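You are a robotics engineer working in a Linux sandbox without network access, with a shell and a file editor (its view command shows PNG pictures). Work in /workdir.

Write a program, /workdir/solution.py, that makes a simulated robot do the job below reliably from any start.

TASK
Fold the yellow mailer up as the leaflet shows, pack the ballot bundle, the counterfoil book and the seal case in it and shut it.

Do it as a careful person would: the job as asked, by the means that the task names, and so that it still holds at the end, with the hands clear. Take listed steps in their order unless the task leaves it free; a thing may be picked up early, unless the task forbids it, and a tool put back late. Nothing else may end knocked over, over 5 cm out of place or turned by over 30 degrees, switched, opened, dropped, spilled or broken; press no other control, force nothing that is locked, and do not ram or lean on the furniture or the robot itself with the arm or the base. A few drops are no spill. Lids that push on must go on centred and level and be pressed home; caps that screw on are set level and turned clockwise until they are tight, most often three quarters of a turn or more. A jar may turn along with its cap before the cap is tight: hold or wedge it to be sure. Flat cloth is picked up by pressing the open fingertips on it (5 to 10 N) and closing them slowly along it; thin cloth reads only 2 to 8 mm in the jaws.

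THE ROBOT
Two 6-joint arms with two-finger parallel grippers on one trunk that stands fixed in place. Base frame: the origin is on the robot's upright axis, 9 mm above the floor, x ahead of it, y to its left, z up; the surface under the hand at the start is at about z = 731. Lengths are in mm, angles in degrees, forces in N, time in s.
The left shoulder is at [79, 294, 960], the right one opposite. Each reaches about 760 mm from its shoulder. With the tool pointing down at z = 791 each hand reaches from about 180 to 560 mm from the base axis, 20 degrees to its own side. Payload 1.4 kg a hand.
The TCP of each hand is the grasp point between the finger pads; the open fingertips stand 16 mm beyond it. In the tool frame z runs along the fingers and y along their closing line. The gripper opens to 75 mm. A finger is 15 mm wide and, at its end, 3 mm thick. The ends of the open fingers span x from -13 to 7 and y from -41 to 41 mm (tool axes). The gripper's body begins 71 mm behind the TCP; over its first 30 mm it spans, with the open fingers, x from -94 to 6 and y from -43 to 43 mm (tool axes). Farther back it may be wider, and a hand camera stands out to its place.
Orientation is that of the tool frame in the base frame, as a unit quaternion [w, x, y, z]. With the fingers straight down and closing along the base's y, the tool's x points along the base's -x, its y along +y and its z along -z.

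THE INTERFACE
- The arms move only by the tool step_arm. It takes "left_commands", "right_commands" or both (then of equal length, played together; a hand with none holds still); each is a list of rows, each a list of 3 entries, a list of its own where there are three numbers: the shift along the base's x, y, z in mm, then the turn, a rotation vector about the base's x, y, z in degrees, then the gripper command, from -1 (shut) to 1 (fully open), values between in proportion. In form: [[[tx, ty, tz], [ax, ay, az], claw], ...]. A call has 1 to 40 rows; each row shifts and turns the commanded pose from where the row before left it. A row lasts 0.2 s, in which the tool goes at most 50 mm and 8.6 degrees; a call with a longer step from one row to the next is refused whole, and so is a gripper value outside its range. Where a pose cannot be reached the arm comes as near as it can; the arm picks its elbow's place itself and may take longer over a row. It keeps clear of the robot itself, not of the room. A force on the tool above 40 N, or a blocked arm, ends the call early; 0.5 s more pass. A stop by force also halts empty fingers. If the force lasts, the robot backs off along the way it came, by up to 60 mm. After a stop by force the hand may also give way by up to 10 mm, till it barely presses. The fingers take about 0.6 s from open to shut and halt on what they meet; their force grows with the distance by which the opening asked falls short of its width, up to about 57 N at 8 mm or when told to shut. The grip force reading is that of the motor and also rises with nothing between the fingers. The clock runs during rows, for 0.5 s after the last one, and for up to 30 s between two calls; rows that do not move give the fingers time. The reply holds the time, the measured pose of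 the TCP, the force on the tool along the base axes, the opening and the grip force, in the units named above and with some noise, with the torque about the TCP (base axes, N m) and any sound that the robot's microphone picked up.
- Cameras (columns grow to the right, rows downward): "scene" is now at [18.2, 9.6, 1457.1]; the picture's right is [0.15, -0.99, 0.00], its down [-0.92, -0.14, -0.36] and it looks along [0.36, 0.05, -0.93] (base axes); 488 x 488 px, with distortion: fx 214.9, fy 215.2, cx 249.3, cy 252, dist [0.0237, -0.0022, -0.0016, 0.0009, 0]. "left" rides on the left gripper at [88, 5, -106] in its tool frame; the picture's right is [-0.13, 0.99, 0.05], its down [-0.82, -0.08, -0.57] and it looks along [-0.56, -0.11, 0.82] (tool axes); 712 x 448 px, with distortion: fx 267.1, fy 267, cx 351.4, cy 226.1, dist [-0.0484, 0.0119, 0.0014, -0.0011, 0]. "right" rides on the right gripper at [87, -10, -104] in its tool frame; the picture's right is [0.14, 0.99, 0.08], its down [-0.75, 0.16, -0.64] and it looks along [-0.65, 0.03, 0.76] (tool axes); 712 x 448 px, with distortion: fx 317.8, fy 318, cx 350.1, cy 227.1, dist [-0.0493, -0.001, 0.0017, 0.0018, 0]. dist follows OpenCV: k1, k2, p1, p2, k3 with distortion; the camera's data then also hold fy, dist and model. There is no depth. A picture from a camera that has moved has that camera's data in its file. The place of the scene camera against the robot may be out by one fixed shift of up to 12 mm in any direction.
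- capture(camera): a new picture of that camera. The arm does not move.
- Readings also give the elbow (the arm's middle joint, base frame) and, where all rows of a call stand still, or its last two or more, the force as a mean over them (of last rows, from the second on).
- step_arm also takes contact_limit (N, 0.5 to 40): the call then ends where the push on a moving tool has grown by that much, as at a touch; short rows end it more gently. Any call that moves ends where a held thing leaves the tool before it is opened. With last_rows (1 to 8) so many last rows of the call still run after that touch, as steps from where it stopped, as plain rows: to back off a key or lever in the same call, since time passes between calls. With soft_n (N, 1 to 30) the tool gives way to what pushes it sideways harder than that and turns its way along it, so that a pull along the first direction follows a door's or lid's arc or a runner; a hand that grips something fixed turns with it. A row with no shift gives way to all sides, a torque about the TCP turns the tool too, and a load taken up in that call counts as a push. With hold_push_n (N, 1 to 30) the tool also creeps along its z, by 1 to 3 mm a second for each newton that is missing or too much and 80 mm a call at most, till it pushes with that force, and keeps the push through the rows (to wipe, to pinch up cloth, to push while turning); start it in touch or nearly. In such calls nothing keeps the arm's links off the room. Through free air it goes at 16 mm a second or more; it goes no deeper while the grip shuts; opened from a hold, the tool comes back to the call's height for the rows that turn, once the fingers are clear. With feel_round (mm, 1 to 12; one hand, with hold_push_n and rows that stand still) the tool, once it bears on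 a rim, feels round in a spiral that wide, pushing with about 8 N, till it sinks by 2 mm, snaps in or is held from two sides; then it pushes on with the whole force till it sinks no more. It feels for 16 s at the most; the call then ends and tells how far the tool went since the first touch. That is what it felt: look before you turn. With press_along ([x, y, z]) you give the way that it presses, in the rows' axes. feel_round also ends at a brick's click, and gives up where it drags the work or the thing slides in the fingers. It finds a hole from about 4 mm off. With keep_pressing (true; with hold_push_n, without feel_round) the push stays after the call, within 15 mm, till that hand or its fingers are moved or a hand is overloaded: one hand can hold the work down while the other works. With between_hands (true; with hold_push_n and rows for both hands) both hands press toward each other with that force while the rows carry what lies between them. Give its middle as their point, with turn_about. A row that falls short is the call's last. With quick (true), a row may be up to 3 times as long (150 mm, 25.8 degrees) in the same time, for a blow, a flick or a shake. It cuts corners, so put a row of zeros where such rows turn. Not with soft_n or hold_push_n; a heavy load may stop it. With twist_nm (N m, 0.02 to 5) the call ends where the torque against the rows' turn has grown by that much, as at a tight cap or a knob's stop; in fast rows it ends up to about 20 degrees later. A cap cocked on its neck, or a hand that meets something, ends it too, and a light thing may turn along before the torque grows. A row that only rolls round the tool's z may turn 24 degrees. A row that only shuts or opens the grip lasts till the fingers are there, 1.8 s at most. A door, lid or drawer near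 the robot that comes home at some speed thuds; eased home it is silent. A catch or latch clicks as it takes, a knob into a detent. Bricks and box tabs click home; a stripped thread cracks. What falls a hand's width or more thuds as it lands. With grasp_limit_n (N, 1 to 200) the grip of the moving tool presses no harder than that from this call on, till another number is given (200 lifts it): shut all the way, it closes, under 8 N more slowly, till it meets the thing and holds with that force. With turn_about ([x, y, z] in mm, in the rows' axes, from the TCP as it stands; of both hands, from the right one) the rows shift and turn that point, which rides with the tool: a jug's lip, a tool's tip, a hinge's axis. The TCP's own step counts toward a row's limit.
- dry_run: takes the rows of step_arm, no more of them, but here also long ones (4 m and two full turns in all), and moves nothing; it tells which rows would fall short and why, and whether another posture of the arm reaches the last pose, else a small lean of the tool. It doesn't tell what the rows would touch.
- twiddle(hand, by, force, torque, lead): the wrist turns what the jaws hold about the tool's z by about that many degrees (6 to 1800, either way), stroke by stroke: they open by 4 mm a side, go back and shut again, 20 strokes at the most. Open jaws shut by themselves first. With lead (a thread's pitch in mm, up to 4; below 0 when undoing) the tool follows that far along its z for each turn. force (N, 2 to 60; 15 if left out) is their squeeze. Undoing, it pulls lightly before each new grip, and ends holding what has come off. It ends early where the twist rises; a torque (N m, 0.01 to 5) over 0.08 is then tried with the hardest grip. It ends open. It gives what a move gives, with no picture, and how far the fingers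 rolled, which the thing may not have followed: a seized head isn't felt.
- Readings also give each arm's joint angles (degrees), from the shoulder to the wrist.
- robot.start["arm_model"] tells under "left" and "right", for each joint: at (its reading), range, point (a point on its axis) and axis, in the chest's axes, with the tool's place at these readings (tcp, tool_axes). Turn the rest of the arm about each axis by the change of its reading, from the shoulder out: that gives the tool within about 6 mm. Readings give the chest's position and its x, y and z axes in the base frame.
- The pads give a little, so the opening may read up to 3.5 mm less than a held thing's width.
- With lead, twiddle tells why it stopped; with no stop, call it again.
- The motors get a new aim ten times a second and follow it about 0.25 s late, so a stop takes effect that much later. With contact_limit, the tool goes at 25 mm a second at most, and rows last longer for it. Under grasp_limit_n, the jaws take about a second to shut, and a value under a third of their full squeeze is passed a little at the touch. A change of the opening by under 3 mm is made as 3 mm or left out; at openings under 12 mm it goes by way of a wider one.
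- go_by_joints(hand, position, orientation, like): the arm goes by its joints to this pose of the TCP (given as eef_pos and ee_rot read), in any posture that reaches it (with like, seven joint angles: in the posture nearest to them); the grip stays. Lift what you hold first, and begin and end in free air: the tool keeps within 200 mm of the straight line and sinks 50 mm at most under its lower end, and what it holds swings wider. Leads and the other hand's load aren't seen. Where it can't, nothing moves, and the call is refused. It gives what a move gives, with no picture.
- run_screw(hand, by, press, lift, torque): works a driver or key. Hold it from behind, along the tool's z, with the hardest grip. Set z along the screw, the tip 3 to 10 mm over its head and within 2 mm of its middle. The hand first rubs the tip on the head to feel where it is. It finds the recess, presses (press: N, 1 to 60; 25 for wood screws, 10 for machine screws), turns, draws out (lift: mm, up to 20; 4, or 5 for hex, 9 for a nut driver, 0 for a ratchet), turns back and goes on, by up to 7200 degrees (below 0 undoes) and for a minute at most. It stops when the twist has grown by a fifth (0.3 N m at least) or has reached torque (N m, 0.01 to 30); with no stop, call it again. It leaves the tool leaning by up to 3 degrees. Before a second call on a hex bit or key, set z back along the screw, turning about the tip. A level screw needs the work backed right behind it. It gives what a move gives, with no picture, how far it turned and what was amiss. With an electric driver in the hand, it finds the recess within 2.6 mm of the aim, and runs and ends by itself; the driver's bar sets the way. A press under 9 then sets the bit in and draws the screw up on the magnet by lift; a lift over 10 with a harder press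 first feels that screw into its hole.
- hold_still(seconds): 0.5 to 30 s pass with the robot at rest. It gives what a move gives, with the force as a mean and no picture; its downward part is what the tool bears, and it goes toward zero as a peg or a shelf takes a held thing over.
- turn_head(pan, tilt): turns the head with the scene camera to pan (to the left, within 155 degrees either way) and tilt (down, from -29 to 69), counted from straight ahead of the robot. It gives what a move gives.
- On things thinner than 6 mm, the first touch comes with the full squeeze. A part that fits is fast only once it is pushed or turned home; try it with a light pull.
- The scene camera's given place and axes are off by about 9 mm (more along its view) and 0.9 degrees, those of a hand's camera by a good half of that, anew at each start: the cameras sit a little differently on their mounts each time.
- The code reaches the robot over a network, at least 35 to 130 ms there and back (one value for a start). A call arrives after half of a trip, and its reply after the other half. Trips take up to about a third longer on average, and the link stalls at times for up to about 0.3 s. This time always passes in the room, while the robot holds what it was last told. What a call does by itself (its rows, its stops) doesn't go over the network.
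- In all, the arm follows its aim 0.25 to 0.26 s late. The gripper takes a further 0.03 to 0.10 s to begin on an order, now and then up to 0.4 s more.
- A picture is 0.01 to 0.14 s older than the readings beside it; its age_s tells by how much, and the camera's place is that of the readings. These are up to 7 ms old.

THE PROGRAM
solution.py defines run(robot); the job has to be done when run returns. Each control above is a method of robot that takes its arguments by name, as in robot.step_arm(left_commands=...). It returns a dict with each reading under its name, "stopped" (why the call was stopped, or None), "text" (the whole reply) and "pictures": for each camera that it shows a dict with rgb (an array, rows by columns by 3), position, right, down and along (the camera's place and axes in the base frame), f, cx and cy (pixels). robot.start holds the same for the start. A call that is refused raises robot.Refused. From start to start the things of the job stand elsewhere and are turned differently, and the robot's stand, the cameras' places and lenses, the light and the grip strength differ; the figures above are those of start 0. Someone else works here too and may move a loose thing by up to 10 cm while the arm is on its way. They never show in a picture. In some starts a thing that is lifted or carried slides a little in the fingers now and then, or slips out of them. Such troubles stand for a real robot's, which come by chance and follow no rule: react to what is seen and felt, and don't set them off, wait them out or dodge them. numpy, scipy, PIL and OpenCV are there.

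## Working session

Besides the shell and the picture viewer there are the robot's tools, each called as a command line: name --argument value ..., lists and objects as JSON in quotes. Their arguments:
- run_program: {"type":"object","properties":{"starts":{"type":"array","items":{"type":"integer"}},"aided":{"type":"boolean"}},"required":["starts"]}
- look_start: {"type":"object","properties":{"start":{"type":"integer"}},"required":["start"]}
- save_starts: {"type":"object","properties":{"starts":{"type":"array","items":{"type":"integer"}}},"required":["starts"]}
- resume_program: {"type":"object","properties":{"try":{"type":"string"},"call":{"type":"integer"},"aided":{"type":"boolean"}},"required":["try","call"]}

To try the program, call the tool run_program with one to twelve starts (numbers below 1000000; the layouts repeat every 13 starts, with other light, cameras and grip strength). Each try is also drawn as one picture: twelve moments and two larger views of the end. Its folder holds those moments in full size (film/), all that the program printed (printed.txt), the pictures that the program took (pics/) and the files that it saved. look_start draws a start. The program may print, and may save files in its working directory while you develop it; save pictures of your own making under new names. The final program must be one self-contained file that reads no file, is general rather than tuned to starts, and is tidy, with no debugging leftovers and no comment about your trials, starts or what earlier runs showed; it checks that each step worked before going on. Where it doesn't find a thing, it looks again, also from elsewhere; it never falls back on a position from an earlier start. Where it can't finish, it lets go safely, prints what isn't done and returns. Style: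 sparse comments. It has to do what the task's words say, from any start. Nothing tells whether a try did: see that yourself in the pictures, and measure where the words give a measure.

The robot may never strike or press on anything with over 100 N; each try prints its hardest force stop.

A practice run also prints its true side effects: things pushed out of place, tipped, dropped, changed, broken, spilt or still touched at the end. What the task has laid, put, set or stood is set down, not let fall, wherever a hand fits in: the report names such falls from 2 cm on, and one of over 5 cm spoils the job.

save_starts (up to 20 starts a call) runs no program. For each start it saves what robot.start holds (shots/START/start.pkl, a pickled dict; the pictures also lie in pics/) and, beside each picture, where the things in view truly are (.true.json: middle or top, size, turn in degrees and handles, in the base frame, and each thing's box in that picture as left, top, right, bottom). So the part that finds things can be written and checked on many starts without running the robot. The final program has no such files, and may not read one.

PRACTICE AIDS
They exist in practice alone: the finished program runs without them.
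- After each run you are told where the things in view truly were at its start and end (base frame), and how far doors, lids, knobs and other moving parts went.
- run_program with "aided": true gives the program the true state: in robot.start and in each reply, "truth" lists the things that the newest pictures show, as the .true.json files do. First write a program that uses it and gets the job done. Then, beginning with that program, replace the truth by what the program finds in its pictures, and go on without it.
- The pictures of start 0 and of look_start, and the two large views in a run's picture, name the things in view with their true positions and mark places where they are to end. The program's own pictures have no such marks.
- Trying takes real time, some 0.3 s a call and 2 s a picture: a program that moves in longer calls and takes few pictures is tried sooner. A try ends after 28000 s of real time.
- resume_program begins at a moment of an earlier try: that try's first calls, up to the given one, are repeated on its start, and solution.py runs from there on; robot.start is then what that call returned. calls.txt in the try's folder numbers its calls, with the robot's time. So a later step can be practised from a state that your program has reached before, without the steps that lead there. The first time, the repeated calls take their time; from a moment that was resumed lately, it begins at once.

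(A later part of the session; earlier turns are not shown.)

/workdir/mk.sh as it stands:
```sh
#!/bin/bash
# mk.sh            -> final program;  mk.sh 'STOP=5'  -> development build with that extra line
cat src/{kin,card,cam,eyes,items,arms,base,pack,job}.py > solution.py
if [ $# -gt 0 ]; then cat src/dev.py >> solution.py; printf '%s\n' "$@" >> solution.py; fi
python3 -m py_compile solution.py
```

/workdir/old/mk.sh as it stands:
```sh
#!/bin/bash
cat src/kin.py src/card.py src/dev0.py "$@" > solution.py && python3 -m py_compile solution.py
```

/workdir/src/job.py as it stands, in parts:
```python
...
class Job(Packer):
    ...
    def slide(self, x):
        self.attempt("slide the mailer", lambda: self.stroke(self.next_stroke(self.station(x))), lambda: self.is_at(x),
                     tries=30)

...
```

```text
truly, parts that move: yellow mailer right back ear turns from 90 (shut) to 0 (open) degrees: 0 at the start, -30 to 165.3 on the way, 89.6 at the end; yellow mailer right lid wing turns from 90 (shut) to 0 (open) degrees: 0 at the start, 0 to 168.1 on the way, 92.3 at the end; yellow mailer right wall top turns from 90 (shut) to 0 (open) degrees: 0 at the start, -0.3 to 93.6 on the way, 90.8 at the end; yellow mailer right outer wall turns from 90 (shut) to 0 (open) degrees: -0 at the start, -0 to 90.3 on the way, 89.6 at the end; yellow mailer right inner wall turns from 90 (shut) to 0 (open) degrees: 0 at the start, 0 to 107 on the way, 88.6 at the end; yellow mailer back wall turns from 90 (shut) to 0 (open) degrees: -0 at the start, -0.8 to 149.5 on the way, 91 at the end; yellow mailer right front ear turns from 90 (shut) to 0 (open) degrees: -0 at the start, -73.7 to 172 on the way, 89.6 at the end; yellow mailer lid turns from 90 (shut) to 0 (open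) degrees: 0 at the start, -15.3 to 91 on the way, 91 at the end

start 311: the program ran to its end; ended at 598 s after 433 calls; force stops 0; side effects: none; picture: runs/109_start311/film.png
truly, at the start (base frame, mm): yellow mailer middle [477.0, 59.0, 735.0], turned -179.0 degrees; ballot bundle middle [525.0, -356.0, 741.0], turned -140.0 degrees; yellow mailer inside top [477.0, 55.0, 736.0], turned -179.0 degrees; counterfoil book middle [527.0, 286.0, 741.0], turned 53.0 degrees; seal case middle [451.0, 454.0, 741.0], turned -140.0 degrees; yellow mailer right back ear middle [343.0, -44.0, 735.0], turned to 0.0 degrees (shut 90.0, open 0.0); yellow mailer right inner wall middle [253.0, 57.0, 735.0], turned to 0.0 degrees (shut 90.0, open 0.0); yellow mailer right wall top middle [292.0, 57.0, 735.0], turned to 0.0 degrees (shut 90.0, open 0.0); yellow mailer right lid wing middle [355.0, -147.0, 735.0], turned to 0.0 degrees (shut 90.0, open 0.0); yellow mailer right outer wall middle [332.0, 58.0, 735.0], turned to -0.0 degrees (shut 90.0, open 0.0); yellow mailer right front ear middle [341.0, 160.0, 735.0], turned to -0.0 degrees (shut 90.0, open 0.0); yellow mailer back wall middle [478.0, -44.0, 735.0], turned to -0.0 degrees (shut 90.0, open 0.0); yellow mailer lid middle [479.0, -145.0, 735.0], turned to 0.0 degrees (shut 90.0, open 0.0); yellow mailer front wall middle [476.0, 162.0, 735.0], turned to 0.0 degrees (shut 90.0, open 0.0); yellow mailer tuck flap middle [481.0, -243.0, 735.0], turned to -0.0 degrees (shut 90.0, open 0.0); yellow mailer left back ear middle [613.0, -41.0, 735.0], turned to 0.0 degrees (shut 90.0, open 0.0)
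truly, at the end (base frame, mm): yellow mailer middle [355.0, 110.0, 735.0], turned -123.0 degrees; ballot bundle middle [525.0, -356.0, 741.0], turned -140.0 degrees; yellow mailer inside top [358.0, 108.0, 737.0], turned -123.0 degrees; counterfoil book middle [584.0, 400.0, 741.0], turned 10.0 degrees; seal case middle [479.0, 450.0, 741.0], turned -160.0 degrees; yellow mailer left front ear middle [342.0, 279.0, 735.0], turned to 0.0 degrees (shut 90.0, open 0.0); yellow mailer front wall middle [268.0, 166.0, 735.0], turned to 0.0 degrees (shut 90.0, open 0.0); yellow mailer left outer wall middle [433.0, 232.0, 735.0], turned to 0.0 degrees (shut 90.0, open 0.0); yellow mailer left wall top middle [455.0, 265.0, 735.0], turned to -0.2 degrees (shut 90.0, open 0.0); yellow mailer left inner wall middle [476.0, 298.0, 735.0], turned to 0.2 degrees (shut 90.0, open 0.0); yellow mailer right inner wall middle [233.0, -78.0, 735.0], turned to 0.1 degrees (shut 90.0, open 0.0); yellow mailer left back ear middle [513.0, 168.0, 735.0], turned to 0.0 degrees (shut 90.0, open 0.0); yellow mailer right front ear middle [196.0, 52.0, 735.0], turned to 0.0 degrees (shut 90.0, open 0.0); yellow mailer right wall top middle [255.0, -45.0, 735.0], turned to -0.1 degrees (shut 90.0, open 0.0); yellow mailer right back ear middle [367.0, -59.0, 735.0], turned to 0.0 degrees (shut 90.0, open 0.0); yellow mailer right lid wing middle [460.0, -106.0, 735.0], turned to 0.0 degrees (shut 90.0, open 0.0)
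truly, parts that move: yellow mailer right back ear turns from 90 (shut) to 0 (open) degrees: 0 at the start, 0 to 0.1 on the way, 0 at the end; yellow mailer right inner wall turns from 90 (shut) to 0 (open) degrees: 0 at the start, 0 to 0.2 on the way, 0.1 at the end; yellow mailer right wall top turns from 90 (shut) to 0 (open) degrees: 0 at the start, -0.2 to 0 on the way, -0.1 at the end; yellow mailer right lid wing turns from 90 (shut) to 0 (open) degrees: 0 at the start, 0 to 0.1 on the way, 0 at the end; yellow mailer right outer wall turns from 90 (shut) to 0 (open) degrees: -0 at the start, -0 to -0 on the way, 0 at the end; yellow mailer right front ear turns from 90 (shut) to 0 (open) degrees: -0 at the start, -0 to -0 on the way, 0 at the end; yellow mailer back wall turns from 90 (shut) to 0 (open) degrees: -0 at the start, -0 to -0 on the way, -0 at the end; yellow mailer lid turns from 90 (shut) to 0 (open) degrees: 0 at the start, 0 to 0 on the way, 0 at the end
slide the mailer: a pose is out of reach
slide the mailer: a pose is out of reach
slide the mailer: a pose is out of reach
slide the mailer: a pose is out of reach
slide the mailer: a pose is out of reach
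slide the mailer: a pose is out of reach
slide the mailer: a pose is out of reach
slide the mailer: a pose is out of reach
slide the mailer: a pose is out of reach
slide the mailer: a pose is out of reach
slide the mailer: a pose is out of reach
slide the mailer: a pose is out of reach
slide the mailer: a pose is out of reach
slide the mailer: a pose is out of reach
slide the mailer: a pose is out of reach
slide the mailer: a pose is out of reach
slide the mailer: a pose is out of reach
slide the mailer: a pose is out of reach
slide the mailer: a pose is out of reach
slide the mailer: a pose is out of reach
slide the mailer: a pose is out of reach
slide the mailer: a pose is out of reach
slide the mailer: a pose is out of reach
slide the mailer: a pose is out of reach
slide the mailer: a pose is out of reach
Stopped: could not slide the mailer. Not done: lay the mailer straight, check the hands against the cameras, lift a wing, crease the front wall, raise the front wall, crease the back wall, raise the back wall, fold the right ears in, fold the left ears in, roll the left wall in, roll the right wall in, pack the ballot bundle, pack the counterfoil book, pack the seal case, fold the left wing, fold the right wing, fold the tuck, shut the lid
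```

View /workdir/runs/109_start311/film.png

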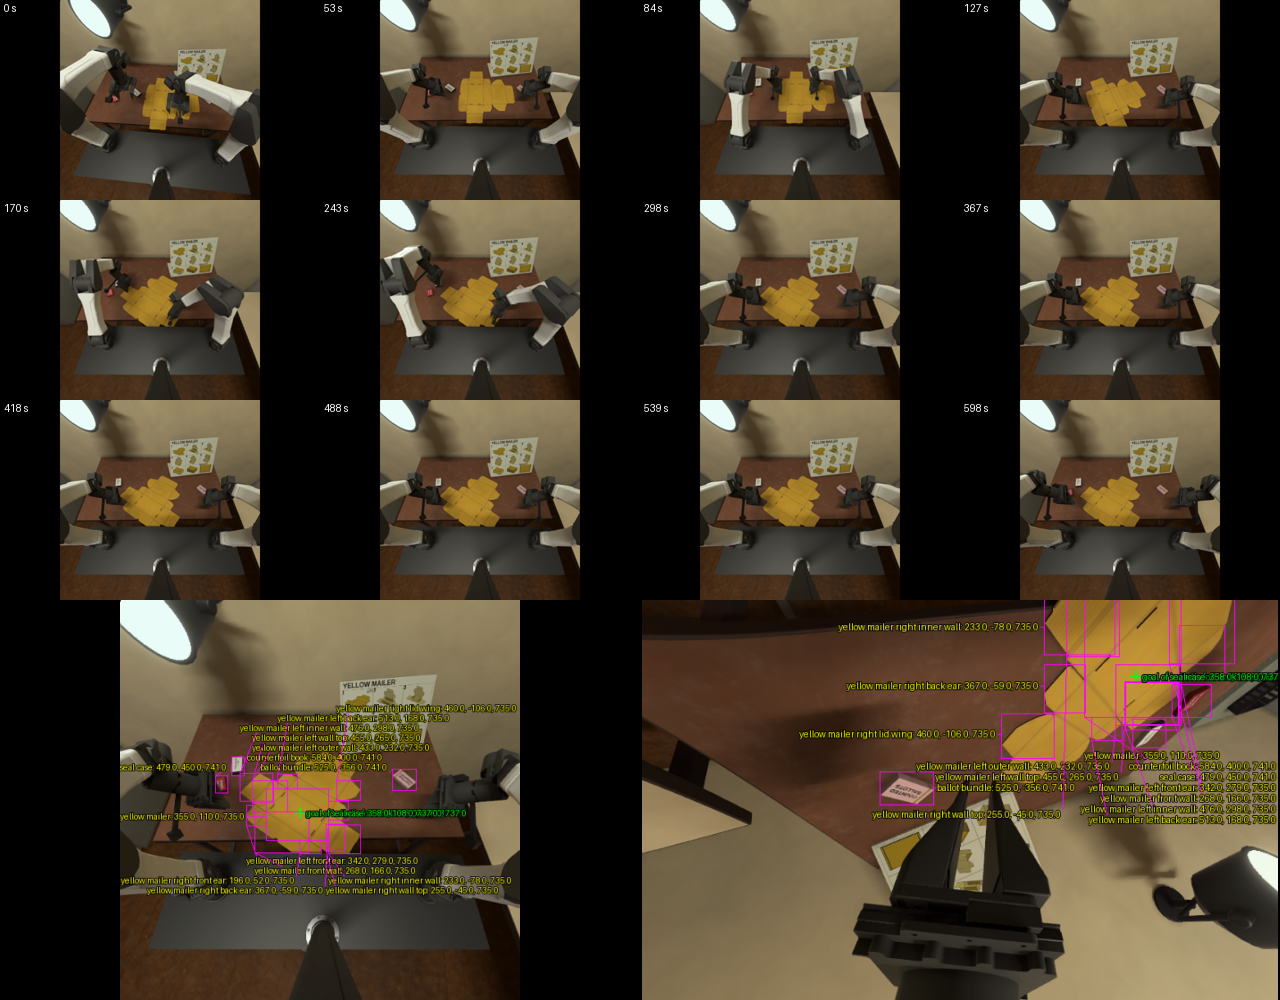

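```bash
cd /workdir && cat src/arms.py && cat src/kin.py
```

```text
OTHER = {"left": "right", "right": "left"}
TIP = vec(-1, 0, 15.5)
JOINT_LAG = vec(0.25, 0.9, 0.55, 0.3, 0.37, 0.35)
JOINT_STIFFNESS = vec(80, 80, 80, 10, 10, 10)


class Trouble(Exception):
    """A step cannot go on as planned."""


class Aim:
    """Pose of the point between the fingertips, the opening, and the force to put on what they touch."""

    def __init__(self, T, grip=0.0, force=(0, 0, 0)):
        self.T, self.tip, self.grip, self.force = T, T[:3, 3], grip, np.asarray(force, float)

    def within(self, frame):
        return Aim(frame @ self.T, self.grip, frame[:3, :3] @ self.force)

    def of(self, hand):
        return Aim(mirrored(self.T, SIDE[hand]), self.grip, self.force * [1, SIDE[hand], 1])

    def but(self, shift=(0, 0, 0), grip=None, force=(0, 0, 0)):
        return Aim(pose(shift) @ self.T, self.grip if grip is None else grip, force)

    def toward(self, goal, s):
        return Aim(blend(self.T, goal.T, s), self.grip + s * (goal.grip - self.grip),
                   self.force + s * (goal.force - self.force))

    def joints(self, hand):
        return inverse(self.T @ pose(-TIP), SIDE[hand])

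    def nearest_joints(self, hand):
        """Near the joints' ends the fingertips keep their place and the hand gives up some of its attitude."""
        low, high = (LIMITS + [2, -2]).T + [[0, 0, 22, 0, 0, 0], [0] * 6]
        q = np.clip(self.joints(hand)[0], low, high)
        for _ in range(6):
            tip = apply(forward(q, SIDE[hand]), TIP)
            if norm(self.tip - tip) < 0.2:
                break
            J = jacobian(q, SIDE[hand], tip) * ((low < q) & (q < high)) * [1, 1, 1, 1, 0, 0]
            q = np.clip(q + np.degrees(J.T @ np.linalg.solve(J @ J.T + 400 * np.eye(3), self.tip - tip)), low, high)
        return q


def aim(tip, tilt=0, lean=0, spin=0, grip=0.0, finger=0, force=(0, 0, 0)):
    """An aim for the left hand, tilted outward and leant toward the robot; finger puts one fingertip at tip."""
    R = rx(-tilt) @ ry(-lean) @ rz(spin) @ DOWN
    return Aim(pose(tip - R[:, 1] * finger * grip / 2, R), grip, force)


def pointing(tip, way, camera=(-1, 0, 0), force=(0, 0, 0)):
    z = unit(way)
    x = unit(camera - np.dot(camera, z) * z)
    return Aim(pose(tip, np.array([x, np.cross(z, x), z]).T), 0.0, force)


class Arms:
    """Leads the fingertips through aims, making up for the joints' offsets, lag and softness."""

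    def __init__(self, robot, tracker):
        self.robot, self.tracker, self.reply, self.clicks = robot, tracker, robot.start, 0
        self.trend, self.sag = ({hand: np.zeros(6) for hand in SIDE} for _ in range(2))
        self.command, self.aim = {}, {}
        self.take_stock(*SIDE)

    def take_stock(self, *hands):
        for hand in hands:
            self.command[hand] = reading(self.reply, hand)
            self.aim[hand] = Aim(self.at(hand), np.clip(self.opening(hand), 0, 75))

    def opening(self, hand):
        return self.reply[hand + "_opening"]

    def at(self, hand):
        errors, q = self.tracker.errors[hand], inverse(reading(self.reply, hand), SIDE[hand])[0]
        return pose(errors[12:]) @ forward(q + errors[:6], SIDE[hand]) @ pose(TIP)

    def rows(self, paths, mm, deg, rest):
        steps = {hand: [self.aim[hand]] for hand in paths}
        for goals in zip(*paths.values()):
            legs = [(steps[hand], steps[hand][-1], goal) for hand, goal in zip(paths, goals)]
            count = max(max(norm(b.tip - a.tip) / mm, norm(rotvec(b.T[:3, :3] @ a.T[:3, :3].T)) / deg,
                            norm(b.force - a.force) / 2, abs(b.grip - a.grip) / 25, 1) for _, a, b in legs)
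            for path, a, b in legs:
                path += [a.toward(b, s) for s in np.linspace(0, 1, int(np.ceil(count)) + 1)[1:]]
        return {hand: path + path[-1:] * rest for hand, path in steps.items()}

    def commands(self, hand, path, most):
        """The pose to command for each aim, and how far beyond the aim it lies."""
        poses = [self.command[hand]]
        strain = [norm(poses[0][:3, 3] - self.reply[hand + "_eef_pos"])]
        joints = [step.but(-self.tracker.errors[hand][12:]).nearest_joints(hand) for step in path]
        for before, q, step in zip(joints, joints[1:], path[1:]):
            J = jacobian(q, SIDE[hand], step.tip)
            give = J.T @ step.force / 1000 / JOINT_STIFFNESS
            give /= max(1, norm(J @ give) / most)
            self.trend[hand] = np.clip(self.trend[hand] + (q - before) / 0.25, -1, 1)
            lead = JOINT_LAG * self.trend[hand] - self.sag[hand] + np.degrees(give)
            q = np.clip(q - self.tracker.errors[hand][:6] + lead, *(LIMITS + [1, -1]).T)
            poses.append(forward(q, SIDE[hand]))
            strain.append(norm(J @ give))
        return poses, strain

    def move(self, paths, mm=30, deg=6, rest=0, most_strain=80, **options):
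        steps = self.rows(paths, mm, deg, rest)
        total = max(map(len, steps.values())) - 1
        poses, strain = {hand: [self.command[hand]] * (total + 1) for hand in SIDE}, {}
        for hand in SIDE:
            if hand in paths:
                poses[hand], strain[hand] = self.commands(hand, steps[hand], most_strain)
            else:
                steps[hand] = [self.aim[hand]] * (total + 1)
        moving, end = list(paths), 0
        for _ in range(total + 5):
            # The robot takes a quickly growing strain for a blocked arm, so it is built up over several calls.
            begin, end = end, end + 1
            while end < min(begin + 40, total) and all(s[end + 1] < max(42, s[begin] + 20) for s in strain.values()):
                end += 1
            rows = {}
            for hand in moving:
                way = [self.command[hand]] + poses[hand][begin + 1:end + 1]
                rows[hand + "_commands"] = [
                    [(B[:3, 3] - A[:3, 3]).tolist(), rotvec(B[:3, :3] @ A[:3, :3].T).tolist(), step.grip / 37.5 - 1]
                    for A, B, step in zip(way, way[1:], steps[hand][begin + 1:])]
            self.reply = self.robot.step_arm(quick=True, **rows, **options)
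            text, moving, options = self.reply["text"], list(paths), {}
            self.clicks += sum(line.count("click") for line in text.splitlines() if line.startswith("heard"))
            if self.reply["stopped"]:
                self.take_stock(*SIDE)
                row = re.search(r"stopped in row (\d+).*left the tool", text)
                if not row:
                    raise Trouble(self.reply["stopped"])
                moving, end = list(SIDE), begin + int(row[1]) - 1
                continue
            short = dict(re.findall(r"(left|right) hand out of reach.*?row (\d+)", text))
            end = min([end] + [begin + int(row) for row in short.values()])
            self.command = {hand: poses[hand][end] for hand in SIDE}
            self.aim = {hand: steps[hand][end] for hand in SIDE}
            if short:
                self.take_stock(*short)
                raise Trouble("a pose is out of reach")
            if end == total:
                return self.learn_sag(paths)
        raise Trouble("the move keeps being stopped")

    def learn_sag(self, paths):
        for hand, path in paths.items():
            miss = Aim(self.at(hand)).joints(hand)[0] - path[-1].joints(hand)[0]
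            if not any(step.force.any() for step in path) and abs(miss).max() < 2:
                self.sag[hand] += 0.1 * miss
"""Folds the yellow mailer, packs the three election items into it and shuts it."""
import re
from contextlib import suppress
from functools import partial
from itertools import product

import cv2
import numpy as np
from scipy import ndimage
from scipy.spatial.transform import Rotation

SIDE = {"left": 1, "right": -1}
DOWN = np.diag([-1.0, 1.0, -1.0])
LIMITS = np.array([[-148, 173], [-88, 118], [2, 175], [-88, 88], [2, 178], [-118, 118]], float)
Q_REF = np.array([0, 0, 90, 90, 90, 0.0])
JOINT_AT = np.array([[60, 300, 919], [80, 300, 960], [80, 300, 1224],
                     [325, 300, 1284], [325, 300, 1210], [325, 300, 1210]], float)
JOINT_AXIS = np.array([[0, 0, -1], [0, 1, 0], [0, 1, 0], [0, 1, 0], [1, 0, 0], [0, 0, 1]], float)
TCP_REF = np.array([281, 300, 1043.7])
TRUNK_EDGE = np.array([163, 0, 850.0])


def vec(*a):
    return np.array(a, float)


def norm(v):
    return np.linalg.norm(v, axis=-1)


def unit(v):
    return np.asarray(v, float) / np.maximum(norm(v), 1e-9)[..., None]


def dot(a, b):
    return np.sum(a * b, -1)


def lookup(x, *rows):
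    """Interpolates in a table whose first column is x."""
    rows = np.array(rows, float)
    return [np.interp(x, rows[:, 0], column) for column in rows.T[1:]]


def rot(v):
    return cv2.Rodrigues(np.radians(np.asarray(v, float)))[0]


def rotvec(R):
    return Rotation.from_matrix(R).as_rotvec(degrees=True)


def rx(a):
    return rot([a, 0, 0])


def ry(a):
    return rot([0, a, 0])


def rz(a):
    return rot([0, 0, a])


def sin(a):
    return np.sin(np.radians(a))


def cos(a):
    return np.cos(np.radians(a))


def atan(y, x):
    return np.degrees(np.arctan2(y, x))


def pose(p=(0, 0, 0), R=None):
    T = np.eye(4)
    T[:3, 3] = p
    if R is not None:
        T[:3, :3] = R
    return T


def heading(T):
    return atan(T[1, 0], T[0, 0])


def inv(T):
    return pose(-T[:3, :3].T @ T[:3, 3], T[:3, :3].T)


def apply(T, pts):
    return np.asarray(pts, float) @ T[:3, :3].T + T[:3, 3]


def about(point, turn):
    R = rot(turn)
    return pose(np.asarray(point, float) - R @ point, R)


def mirrored(T, side=-1):
    M = np.diag([1.0, side, 1.0, 1.0])
    return M @ T @ M


def blend(A, B, s):
    return pose(A[:3, 3] + s * (B[:3, 3] - A[:3, 3]), rot(s * rotvec(B[:3, :3] @ A[:3, :3].T)) @ A[:3, :3])


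def twist(A, B):
    """The small move from pose A to pose B, as a shift and a turn about the origin."""
    D = B @ inv(A)
    return np.r_[D[:3, 3], D[2, 1], D[0, 2], D[1, 0]]


def reading(reply, hand):
    w, x, y, z = reply[hand + "_ee_rot"]
    return pose(reply[hand + "_eef_pos"], Rotation.from_quat([x, y, z, w]).as_matrix())


def links(q):
    frames, T = [], np.eye(4)
    for at, axis, a in zip(JOINT_AT, JOINT_AXIS, q - Q_REF):
        T = T @ about(at, axis * a)
        frames.append(T)
    return frames


def forward(q, side):
    return mirrored(links(q)[-1] @ pose(TCP_REF, DOWN), side)


def inverse(T, side):
    """Joint angles for a tool pose, and how many degrees they keep from their ends."""
    T = mirrored(T, side)
    w = apply(T, [-44, 0, -166.3]) - [60, 300, 960]
    turn = atan(w[1], w[0])
    M = rz(-turn) @ T[:3, :3] @ DOWN
    pitch, swing, roll = atan(M[0, 2], M[2, 2]), atan(-M[1, 2], np.hypot(M[1, 0], M[1, 1])), atan(M[1, 0], M[1, 1])
    r, z = np.hypot(w[0], w[1]) - 20 + 74 * sin(pitch), w[2] + 74 * cos(pitch)
    fore, span = np.hypot(245, 60), np.hypot(r, z)
    bend = np.degrees(np.arccos(np.clip((span ** 2 - 264 ** 2 - fore ** 2) / (2 * 264 * fore), -1, 1)))
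    q2 = atan(r, z) - atan(fore * sin(bend), 264 + fore * cos(bend))
    q3 = bend + atan(60, 245)
    q = vec(-turn, q2, q3, pitch + 180 - q2 - q3, 90 + swing, roll)
    return q, min(np.min(q - LIMITS[:, 0]), np.min(LIMITS[:, 1] - q), 264 + fore - span)


def jacobian(q, side, point):
    """Millimetres that a point of the hand goes for each radian of each joint."""
    flip = vec(1, side, 1)
    return np.array([np.cross(T[:3, :3] @ axis, point * flip - apply(T, at)) * flip
                     for T, at, axis in zip(links(q), JOINT_AT, JOINT_AXIS)]).T


def bulk(q, side, opening):
    """Balls (centre, radius) that fill the gripper, and those that fill the rest of the arm."""
    gripper = [(x, y, -85, 33) for x in (-20, -70) for y in (-25, 25)]
    for z, out, radius, xs in ((12, 2, 6, (0,)), (3, 4, 7, (1, -9)), (-7, 6, 9, (0, -14)), (-19, 8, 11, (-2, -16, -30)),
                               (-35, 11, 15, (-4, -26, -48)), (-56, 14, 22, (-8, -44, -80))):
        gripper += [(x, s * (opening / 2 + out), z, radius) for x in xs for s in (1, -1)]
    wrist = [(-44, 0, z, 38) for z in range(-240, -100, 30)] + [(-90, 0, -166, 42), (95, 0, -118, 30)]
    balls = np.array(gripper + wrist + [(x, 0, -117, 15) for x in (10, 30, 50, 70)], float)
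    balls[:, :3] = apply(forward(q, side), balls[:, :3])
    joints = [apply(T, at) * [1, side, 1] for T, at in zip(links(q), JOINT_AT)]
    arm = [(*p, 68) for a, b in zip(joints[1:3], joints[2:4]) for p in np.linspace(a, b, 7)]
    return balls[:len(gripper)], np.vstack([balls[len(gripper):], arm])
```

```bash
cd /workdir && ls runs/109_start311 && sed -n 1,5p runs/109_start311/calls.txt | cut -c1-300; grep -c . runs/109_start311/calls.txt; sed -n 150,190p runs/109_start311/calls.txt | cut -c1-250; cat src/dev.py
```

```text
calls.txt
film
film.png
pics
printed.txt
solution.py
1 3.6 s step_arm
2 4.8 s turn_head
3 4.9 s capture
4 8.4 s step_arm
5 8.5 s capture
433
150 227.4 s step_arm
151 229.6 s step_arm
152 229.7 s capture
153 229.8 s capture
154 229.9 s capture
155 233.0 s step_arm
156 233.1 s capture
157 234.7 s step_arm
158 236.0 s step_arm
159 237.3 s step_arm
160 238.9 s step_arm
161 240.5 s step_arm
162 242.5 s step_arm
163 244.6 s step_arm
164 246.8 s step_arm
165 246.9 s capture
166 247.0 s capture
167 247.1 s capture
168 250.2 s step_arm
169 250.3 s capture
170 251.9 s step_arm
171 253.2 s step_arm
172 254.2 s step_arm
173 255.8 s step_arm
174 257.4 s step_arm
175 259.4 s step_arm
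176 261.5 s step_arm
177 263.7 s step_arm
178 263.9 s capture
179 264.1 s capture
180 264.2 s capture
181 267.3 s step_arm
182 267.4 s capture
183 269.0 s step_arm
184 270.2 s step_arm
185 271.2 s step_arm
186 272.9 s step_arm
187 274.5 s step_arm
188 276.5 s step_arm
189 278.5 s step_arm
190 280.7 s step_arm


# ---- development only ----
import pickle, time, sys, glob, copy, traceback, inspect, hashlib
np.set_printoptions(precision=1, suppress=True, linewidth=200)
_out = []
def say(*a): _out.append(" ".join(f'{x:.1f}' if isinstance(x, float) else str(x) for x in a))
def print(*a): say('!!', *a)
def wrap(a): return (a + 180) % 360 - 180
def I(v): return '[' + ' '.join(str(int(round(x))) for x in v) + ']'
TN={'front':'front wall','back':'back wall','lid':'lid','tuck':'tuck flap'}
for _h in SIDE: TN.update({f'{_h} {a}':f'{_h} {b}' for a,b in(('front ear','front ear'),('back ear','back ear'),('outer','outer wall'),('top','wall top'),('inner','inner wall'),('wing','lid wing'))})
def short(n): return n if n in('lid','tuck') else ''.join(w[0] for w in n.split())
class Spy:
    def __init__(s, robot):
        s.robot, s.start, s.Refused = robot, robot.start, robot.Refused
        s.log = []; s.last = robot.start; s.truth = {}; s.base = 0; s.note('start', {}, robot.start); s.told = {}
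    def note(s, name, kw, r):
        if 'left_eef_pos' in r: s.last = {k: v for k, v in r.items() if k not in ('pictures', 'truth')}
        s.now = {t['name'].replace('yellow mailer ', ''): t for t in r.get('truth', [])}; s.truth.update(s.now)
        s.log.append(dict(call=name, kw=kw, reply=r, last=s.last, n=s.base + len(s.log)))
        extra = [l for l in r['text'].split('\n') if l and not l.startswith(('t:', 'left_', 'right_', 'chest', 'head pan', 'left joints allow', 'right joints allow', 'stops so', 'taken'))]
        if extra and name != 'start': say('  >>', s.n, extra)
    @property
    def n(s): return s.base + len(s.log) - 1
    def __getattr__(s, name):
        def f(**kw):
            r = getattr(s.robot, name)(**kw); s.note(name, kw, r); return r
        return f
    def save(s):
        pickle.dump(s.log, open('log.pkl', 'wb')); open('out.txt', 'w').write('\n'.join(_out) + '\n')
STOP = 99; ONCE = False; SPLIT = 0; PICS = ()
class Quit(Exception): pass
def state(job):
    d = {k: v for k, v in vars(job).items() if k not in ('robot', 'box', 'arms', 'scene') and not callable(v)}
    a = job.arms
    return copy.deepcopy(dict(job=d, box={k: v for k, v in vars(job.box).items() if not callable(v)}, scene=job.scene and vars(job.scene), trend=a.trend, sag=a.sag, command=a.command, aim={h: (x.T, x.grip, x.force) for h, x in a.aim.items()}))
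def restore(job, m):
    vars(job).update({k: v for k, v in m['job'].items() if k != 'packed' or v}); vars(job.box).update(m['box']); job.scene = View.__new__(View); vars(job.scene).update(m['scene'])
    a = job.arms; a.sag = m['sag']; a.trend, a.command, a.aim = m['trend'], m['command'], {h: Aim(*x) for h, x in m['aim'].items()}
def run(robot):
    spy = Spy(robot); job = Job(spy); job.gauge = np.eye(4); first = 0; marks = []; t0 = time.time()
    def true_frame():
        m = spy.truth.get('yellow mailer')
        return m and pose(m['centre'], rz(m['yaw'] + 90))
    def box():
        if 'yellow mailer' not in spy.now: return ''
        D = inv(job.box.frame) @ job.gauge @ true_frame(); t = spy.now['yellow mailer']['tilt']
        return f"box{I([*D[:2, 3], heading(D)])}" + (f't{t}' if t > 1 else '')
    def angles():
        o = []
        for k, n in TN.items():
            if n in spy.now and abs(spy.now[n]['now'] - spy.told.get(k, 0)) > 2.5: spy.told[k] = spy.now[n]['now']; o.append(f'{short(k)}={spy.told[k]:.0f}')
        return ' '.join(o)
    move0 = job.arms.move
    def move(paths, **kw):
        f = next(f for f in inspect.stack(0)[1:] if f.function not in ('go', 'braced', 'travel', 'step', 'move'))
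        n = len(next(iter(paths.values())))
        if f.function in (SPLIT or ()) and n > 1:
            for i in range(n):
                move({h: p[i:i + 1] for h, p in paths.items()}, **dict(kw, rest=kw.get('rest', 0) * (i == n - 1)))
                for c in PICS: spy.capture(camera=c)
            return
        try: move0(paths, **kw)
        finally:
            R = job.box.frame[:3, :3]
            spy.log[-1].update(aim={h: (a.T, a.grip, a.force) for h, a in job.arms.aim.items()}, at={h: job.arms.at(h) for h in SIDE}, B=job.box.frame, fn=f.function, hands=list(paths))
            say(' ', spy.n, f.function, *[f"{h[0]}{I(job.here(h).tip)}e{I(job.miss(h))}F{I(spy.last[h + '_ft_force'] @ R * [1, SIDE[h], 1])}g{job.arms.opening(h):.0f}" for h in paths], box(), angles())
    job.arms.move = move
    follow0 = job.box.follow
    def follow(views, creases=(), *a, **k):
        before = copy.deepcopy(dict(frame=job.box.frame, fold=job.box.fold, errors=job.box.errors, creases=creases, nv=len(views), fast=job.box.fast))
        q = follow0(views, creases, *a, **k); spy.log[-1].setdefault('follow', []).append(dict(before, truth=dict(spy.truth), gauge=job.gauge))
        now = {}
        for e in spy.log[-len(views):]: now.update({t['name'].replace('yellow mailer ', ''): t for t in e['reply'].get('truth', [])})
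        spy.now = now; F = job.box.frame
        say(' *', spy.n, f'see {q:.2f}', I([*F[:2, 3], heading(F)]), box(), *[f"{short(k)}={job.box.fold[k]:.0f}/{now.get(n, {}).get('now', np.nan):.0f}" for k, n in TN.items() if k in creases or n in now and abs(now[n]['now'] - job.box.fold[k]) > 4])
        return q
    job.box.follow = follow
    spot0 = job.spot
    sight0 = job.sighting; cl = []
    def sighting(view, *a):
        r = sight0(view, *a); cl.append((round(float(r[1]), 2), view.camera)); return r
    job.sighting = sighting
    def spot(views, name, *a, **k):
        cl.clear(); r = spot0(views, name, *a, **k); t = spy.truth.get(name); P = job.items.get(name)
        D = inv(job.gauge @ pose(t['centre'], rz(t['yaw']))) @ P if t and P is not None else np.eye(4)
        say(' *', spy.n, 'spot', max(cl)[1], name, r, P is not None and I([*P[:2, 3], heading(P)]), 'err', I([*D[:2, 3], wrap(2 * heading(D)) / 2]), cl)
        return r
    job.spot = spot
    if robot.start['t'] > 0:
        for f in sorted(glob.glob('/workdir/runs/*/marks.pkl'))[::-1]:
            hit = [m for m in pickle.load(open(f, 'rb')) if abs(m['t'] - robot.start['t']) < 1.5 and 'pos' in m and norm(vec(*m['pos']) - [*robot.start['left_eef_pos'], *robot.start['right_eef_pos']]) < 1.5]
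            if hit: break
        m = hit[0]; restore(job, m); first = m['next']; spy.base = m['call']; spy.truth = dict(m['truth'], **spy.truth)
    if ONCE:
        attempt0 = job.attempt
        def attempt(what, *a, **k):
            if what.startswith(('fold', 'latch', 'pack', 'shut')): k['tries'] = ONCE
            return attempt0(what, *a, **k)
        job.attempt = attempt
    try:
        for i, (what, step) in list(enumerate(job.steps()))[first:STOP]:
            say('--', i, what); step()
            if i in (0, 3) and true_frame() is not None: job.gauge = job.box.frame @ inv(true_frame()); say('gauge', I(job.box.frame[:3, 3] - true_frame()[:3, 3]), job.box.errors['left'], job.box.errors['right'])
            job.arms.reply = spy.hold_still(seconds=0.5)
            marks.append(dict(state(job), t=spy.last['t'], pos=[*spy.last['left_eef_pos'], *spy.last['right_eef_pos']], next=i + 1, call=spy.n, truth=dict(spy.truth)))
            say('==', i, 'call', spy.n, f"t={spy.last['t']:.0f}")
        say('DONE')
    except Trouble as e:
        say('FAILED', i, what, e)
    except Exception:
        say('FAILED', traceback.format_exc())
    finally:
        spy.told = {}; spy.now = spy.truth; say('END', angles(), 'wall', round(time.time() - t0))
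        if 'FAKE' not in globals(): spy.save(); pickle.dump(marks, open('marks.pkl', 'wb'))
```

```bash
cd /workdir && sed -i 's/tries=30)/tries=12)/' src/job.py && ./mk.sh 'STOP=3' && sed -i 's/tries=12)/tries=30)/' src/job.py && cat o.sh s.sh
```

```text
#!/bin/bash
# o.sh run [from-step [to-step]] : condensed log
awk -v a=${2:-0} -v b=${3:-99} '/^-- /{s=$2} s>=a && s<=b || /^(FAILED|END|DONE)/' runs/$1/out.txt | grep -v "^  [0-9]* \(${SKIP:-leave\|survey\|calibrate\|pick\|put\|park\|locate\|stroke\|look_around\|pin}\)" | cut -c1-${W:-170}
#!/bin/bash
for d in runs/$1*; do echo "## $d"; grep "^!!\|^FAILED\|^DONE\|>>\|Error" $d/out.txt | grep -v "click, click\|left the tool" | cut -c1-${W:-150} | uniq -c | head -${N:-14}; done
```

run_program --starts '[311,207]' --aided true

```text
start 311: the program ran to its end; ended at 281 s after 190 calls; force stops 0; side effects: none; picture: runs/110_start311/film.png
truly, at the start (base frame, mm): yellow mailer middle [477.0, 59.0, 735.0], turned -179.0 degrees; ballot bundle middle [525.0, -356.0, 741.0], turned -140.0 degrees; yellow mailer inside top [477.0, 55.0, 736.0], turned -179.0 degrees; counterfoil book middle [527.0, 286.0, 741.0], turned 53.0 degrees; seal case middle [451.0, 454.0, 741.0], turned -140.0 degrees; yellow mailer right back ear middle [343.0, -44.0, 735.0], turned to 0.0 degrees (shut 90.0, open 0.0); yellow mailer right inner wall middle [253.0, 57.0, 735.0], turned to 0.0 degrees (shut 90.0, open 0.0); yellow mailer right wall top middle [292.0, 57.0, 735.0], turned to 0.0 degrees (shut 90.0, open 0.0); yellow mailer right lid wing middle [355.0, -147.0, 735.0], turned to 0.0 degrees (shut 90.0, open 0.0); yellow mailer right outer wall middle [332.0, 58.0, 735.0], turned to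 -0.0 degrees (shut 90.0, open 0.0); yellow mailer right front ear middle [341.0, 160.0, 735.0], turned to -0.0 degrees (shut 90.0, open 0.0); yellow mailer back wall middle [478.0, -44.0, 735.0], turned to -0.0 degrees (shut 90.0, open 0.0); yellow mailer lid middle [479.0, -145.0, 735.0], turned to 0.0 degrees (shut 90.0, open 0.0); yellow mailer front wall middle [476.0, 162.0, 735.0], turned to 0.0 degrees (shut 90.0, open 0.0); yellow mailer tuck flap middle [481.0, -243.0, 735.0], turned to -0.0 degrees (shut 90.0, open 0.0); yellow mailer left back ear middle [613.0, -41.0, 735.0], turned to 0.0 degrees (shut 90.0, open 0.0)
truly, at the end (base frame, mm): yellow mailer middle [355.0, 31.0, 735.0], turned -88.0 degrees; ballot bundle middle [525.0, -356.0, 741.0], turned -140.0 degrees; yellow mailer inside top [359.0, 31.0, 737.0], turned -88.0 degrees; counterfoil book middle [585.0, 401.0, 741.0], turned 10.0 degrees; seal case middle [480.0, 450.0, 741.0], turned -161.0 degrees; yellow mailer left inner wall middle [348.0, 255.0, 735.0], turned to 0.0 degrees (shut 90.0, open 0.0); yellow mailer left wall top middle [349.0, 216.0, 735.0], turned to -0.0 degrees (shut 90.0, open 0.0); yellow mailer right inner wall middle [361.0, -193.0, 735.0], turned to 0.1 degrees (shut 90.0, open 0.0); yellow mailer left outer wall middle [351.0, 176.0, 735.0], turned to -0.0 degrees (shut 90.0, open 0.0); yellow mailer left front ear middle [249.0, 163.0, 735.0], turned to 0.0 degrees (shut 90.0, open 0.0); yellow mailer right wall top middle [360.0, -153.0, 735.0], turned to -0.1 degrees (shut 90.0, open 0.0); yellow mailer right outer wall middle [359.0, -114.0, 735.0], turned to 0.0 degrees (shut 90.0, open 0.0); yellow mailer right front ear middle [257.0, -107.0,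 735.0], turned to 0.0 degrees (shut 90.0, open 0.0); yellow mailer left back ear middle [452.0, 169.0, 735.0], turned to 0.1 degrees (shut 90.0, open 0.0); yellow mailer right back ear middle [460.0, -101.0, 735.0], turned to 0.0 degrees (shut 90.0, open 0.0); yellow mailer front wall middle [252.0, 28.0, 735.0], turned to 0.0 degrees (shut 90.0, open 0.0)
truly, parts that move: yellow mailer right back ear turns from 90 (shut) to 0 (open) degrees: 0 at the start, 0 to 0.1 on the way, 0 at the end; yellow mailer right inner wall turns from 90 (shut) to 0 (open) degrees: 0 at the start, 0 to 0.2 on the way, 0.1 at the end; yellow mailer right wall top turns from 90 (shut) to 0 (open) degrees: 0 at the start, -0.1 to 0 on the way, -0.1 at the end; yellow mailer right lid wing turns from 90 (shut) to 0 (open) degrees: 0 at the start, 0 to 0.1 on the way, 0.1 at the end; yellow mailer right outer wall turns from 90 (shut) to 0 (open) degrees: -0 at the start, -0 to -0 on the way, 0 at the end; yellow mailer right front ear turns from 90 (shut) to 0 (open) degrees: -0 at the start, -0 to -0 on the way, 0 at the end; yellow mailer back wall turns from 90 (shut) to 0 (open) degrees: -0 at the start, -0 to -0 on the way, 0 at the end; yellow mailer lid turns from 90 (shut) to 0 (open) degrees: 0 at the start, 0 to 0 on the way, 0 at the end

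start 207: the program ran to its end; ended at 223 s after 148 calls; force stops 0; side effects: none; picture: runs/110_start207/film.png
truly, at the start (base frame, mm): yellow mailer middle [477.0, 60.0, 749.0], turned -179.0 degrees; ballot bundle middle [525.0, -355.0, 755.0], turned -140.0 degrees; yellow mailer inside top [477.0, 56.0, 750.0], turned -179.0 degrees; counterfoil book middle [526.0, 286.0, 755.0], turned 53.0 degrees; seal case middle [451.0, 454.0, 755.0], turned -140.0 degrees; yellow mailer right back ear middle [343.0, -44.0, 749.0], turned to 0.0 degrees (shut 90.0, open 0.0); yellow mailer right lid wing middle [355.0, -147.0, 749.0], turned to 0.0 degrees (shut 90.0, open 0.0); yellow mailer right outer wall middle [332.0, 58.0, 749.0], turned to -0.0 degrees (shut 90.0, open 0.0); yellow mailer right wall top middle [292.0, 57.0, 749.0], turned to 0.0 degrees (shut 90.0, open 0.0); yellow mailer right inner wall middle [253.0, 57.0, 749.0], turned to 0.0 degrees (shut 90.0, open 0.0); yellow mailer back wall middle [478.0, -44.0, 749.0], turned to -0.0 degrees (shut 90.0, open 0.0); yellow mailer lid middle [479.0, -145.0, 749.0], turned to 0.0 degrees (shut 90.0, open 0.0); yellow mailer right front ear middle [341.0, 160.0, 749.0], turned to -0.0 degrees (shut 90.0, open 0.0); yellow mailer tuck flap middle [481.0, -243.0, 749.0], turned to -0.0 degrees (shut 90.0, open 0.0); yellow mailer front wall middle [476.0, 162.0, 749.0], turned to 0.0 degrees (shut 90.0, open 0.0); yellow mailer left lid wing middle [604.0, -144.0, 749.0], turned to 0.0 degrees (shut 90.0, open 0.0)
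truly, at the end (base frame, mm): yellow mailer middle [356.0, 27.0, 749.0], turned -91.0 degrees; ballot bundle middle [525.0, -355.0, 755.0], turned -140.0 degrees; yellow mailer inside top [360.0, 27.0, 750.0], turned -91.0 degrees; counterfoil book middle [566.0, 387.0, 755.0], turned 10.0 degrees; seal case middle [483.0, 448.0, 755.0], turned -160.0 degrees; yellow mailer left inner wall middle [361.0, 251.0, 749.0], turned to 0.1 degrees (shut 90.0, open 0.0); yellow mailer left wall top middle [360.0, 211.0, 749.0], turned to -0.1 degrees (shut 90.0, open 0.0); yellow mailer right inner wall middle [351.0, -197.0, 749.0], turned to 0.1 degrees (shut 90.0, open 0.0); yellow mailer left front ear middle [257.0, 164.0, 749.0], turned to 0.0 degrees (shut 90.0, open 0.0); yellow mailer left outer wall middle [359.0, 172.0, 749.0], turned to 0.0 degrees (shut 90.0, open 0.0); yellow mailer right wall top middle [351.0, -158.0, 749.0], turned to -0.1 degrees (shut 90.0, open 0.0); yellow mailer right outer wall middle [352.0, -118.0, 749.0], turned to 0.0 degrees (shut 90.0, open 0.0); yellow mailer right front ear middle [251.0, -106.0, 749.0], turned to 0.0 degrees (shut 90.0, open 0.0); yellow mailer left back ear middle [461.0, 159.0, 749.0], turned to 0.0 degrees (shut 90.0, open 0.0); yellow mailer right back ear middle [454.0, -111.0, 749.0], turned to 0.0 degrees (shut 90.0, open 0.0); yellow mailer front wall middle [253.0, 29.0, 749.0], turned to 0.0 degrees (shut 90.0, open 0.0)
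truly, parts that move: yellow mailer right back ear turns from 90 (shut) to 0 (open) degrees: 0 at the start, 0 to 0.1 on the way, 0 at the end; yellow mailer right lid wing turns from 90 (shut) to 0 (open) degrees: 0 at the start, 0 to 0.1 on the way, 0.1 at the end; yellow mailer right outer wall turns from 90 (shut) to 0 (open) degrees: -0 at the start, -0 to -0 on the way, 0 at the end; yellow mailer right wall top turns from 90 (shut) to 0 (open) degrees: 0 at the start, -0.1 to 0 on the way, -0.1 at the end; yellow mailer right inner wall turns from 90 (shut) to 0 (open) degrees: 0 at the start, 0 to 0.1 on the way, 0.1 at the end; yellow mailer back wall turns from 90 (shut) to 0 (open) degrees: -0 at the start, -0 to -0 on the way, -0 at the end; yellow mailer lid turns from 90 (shut) to 0 (open) degrees: 0 at the start, 0 to 0 on the way, 0 at the end; yellow mailer right front ear turns from 90 (shut) to 0 (open) degrees: -0 at the start, -0 to -0 on the way, 0 at the end
```

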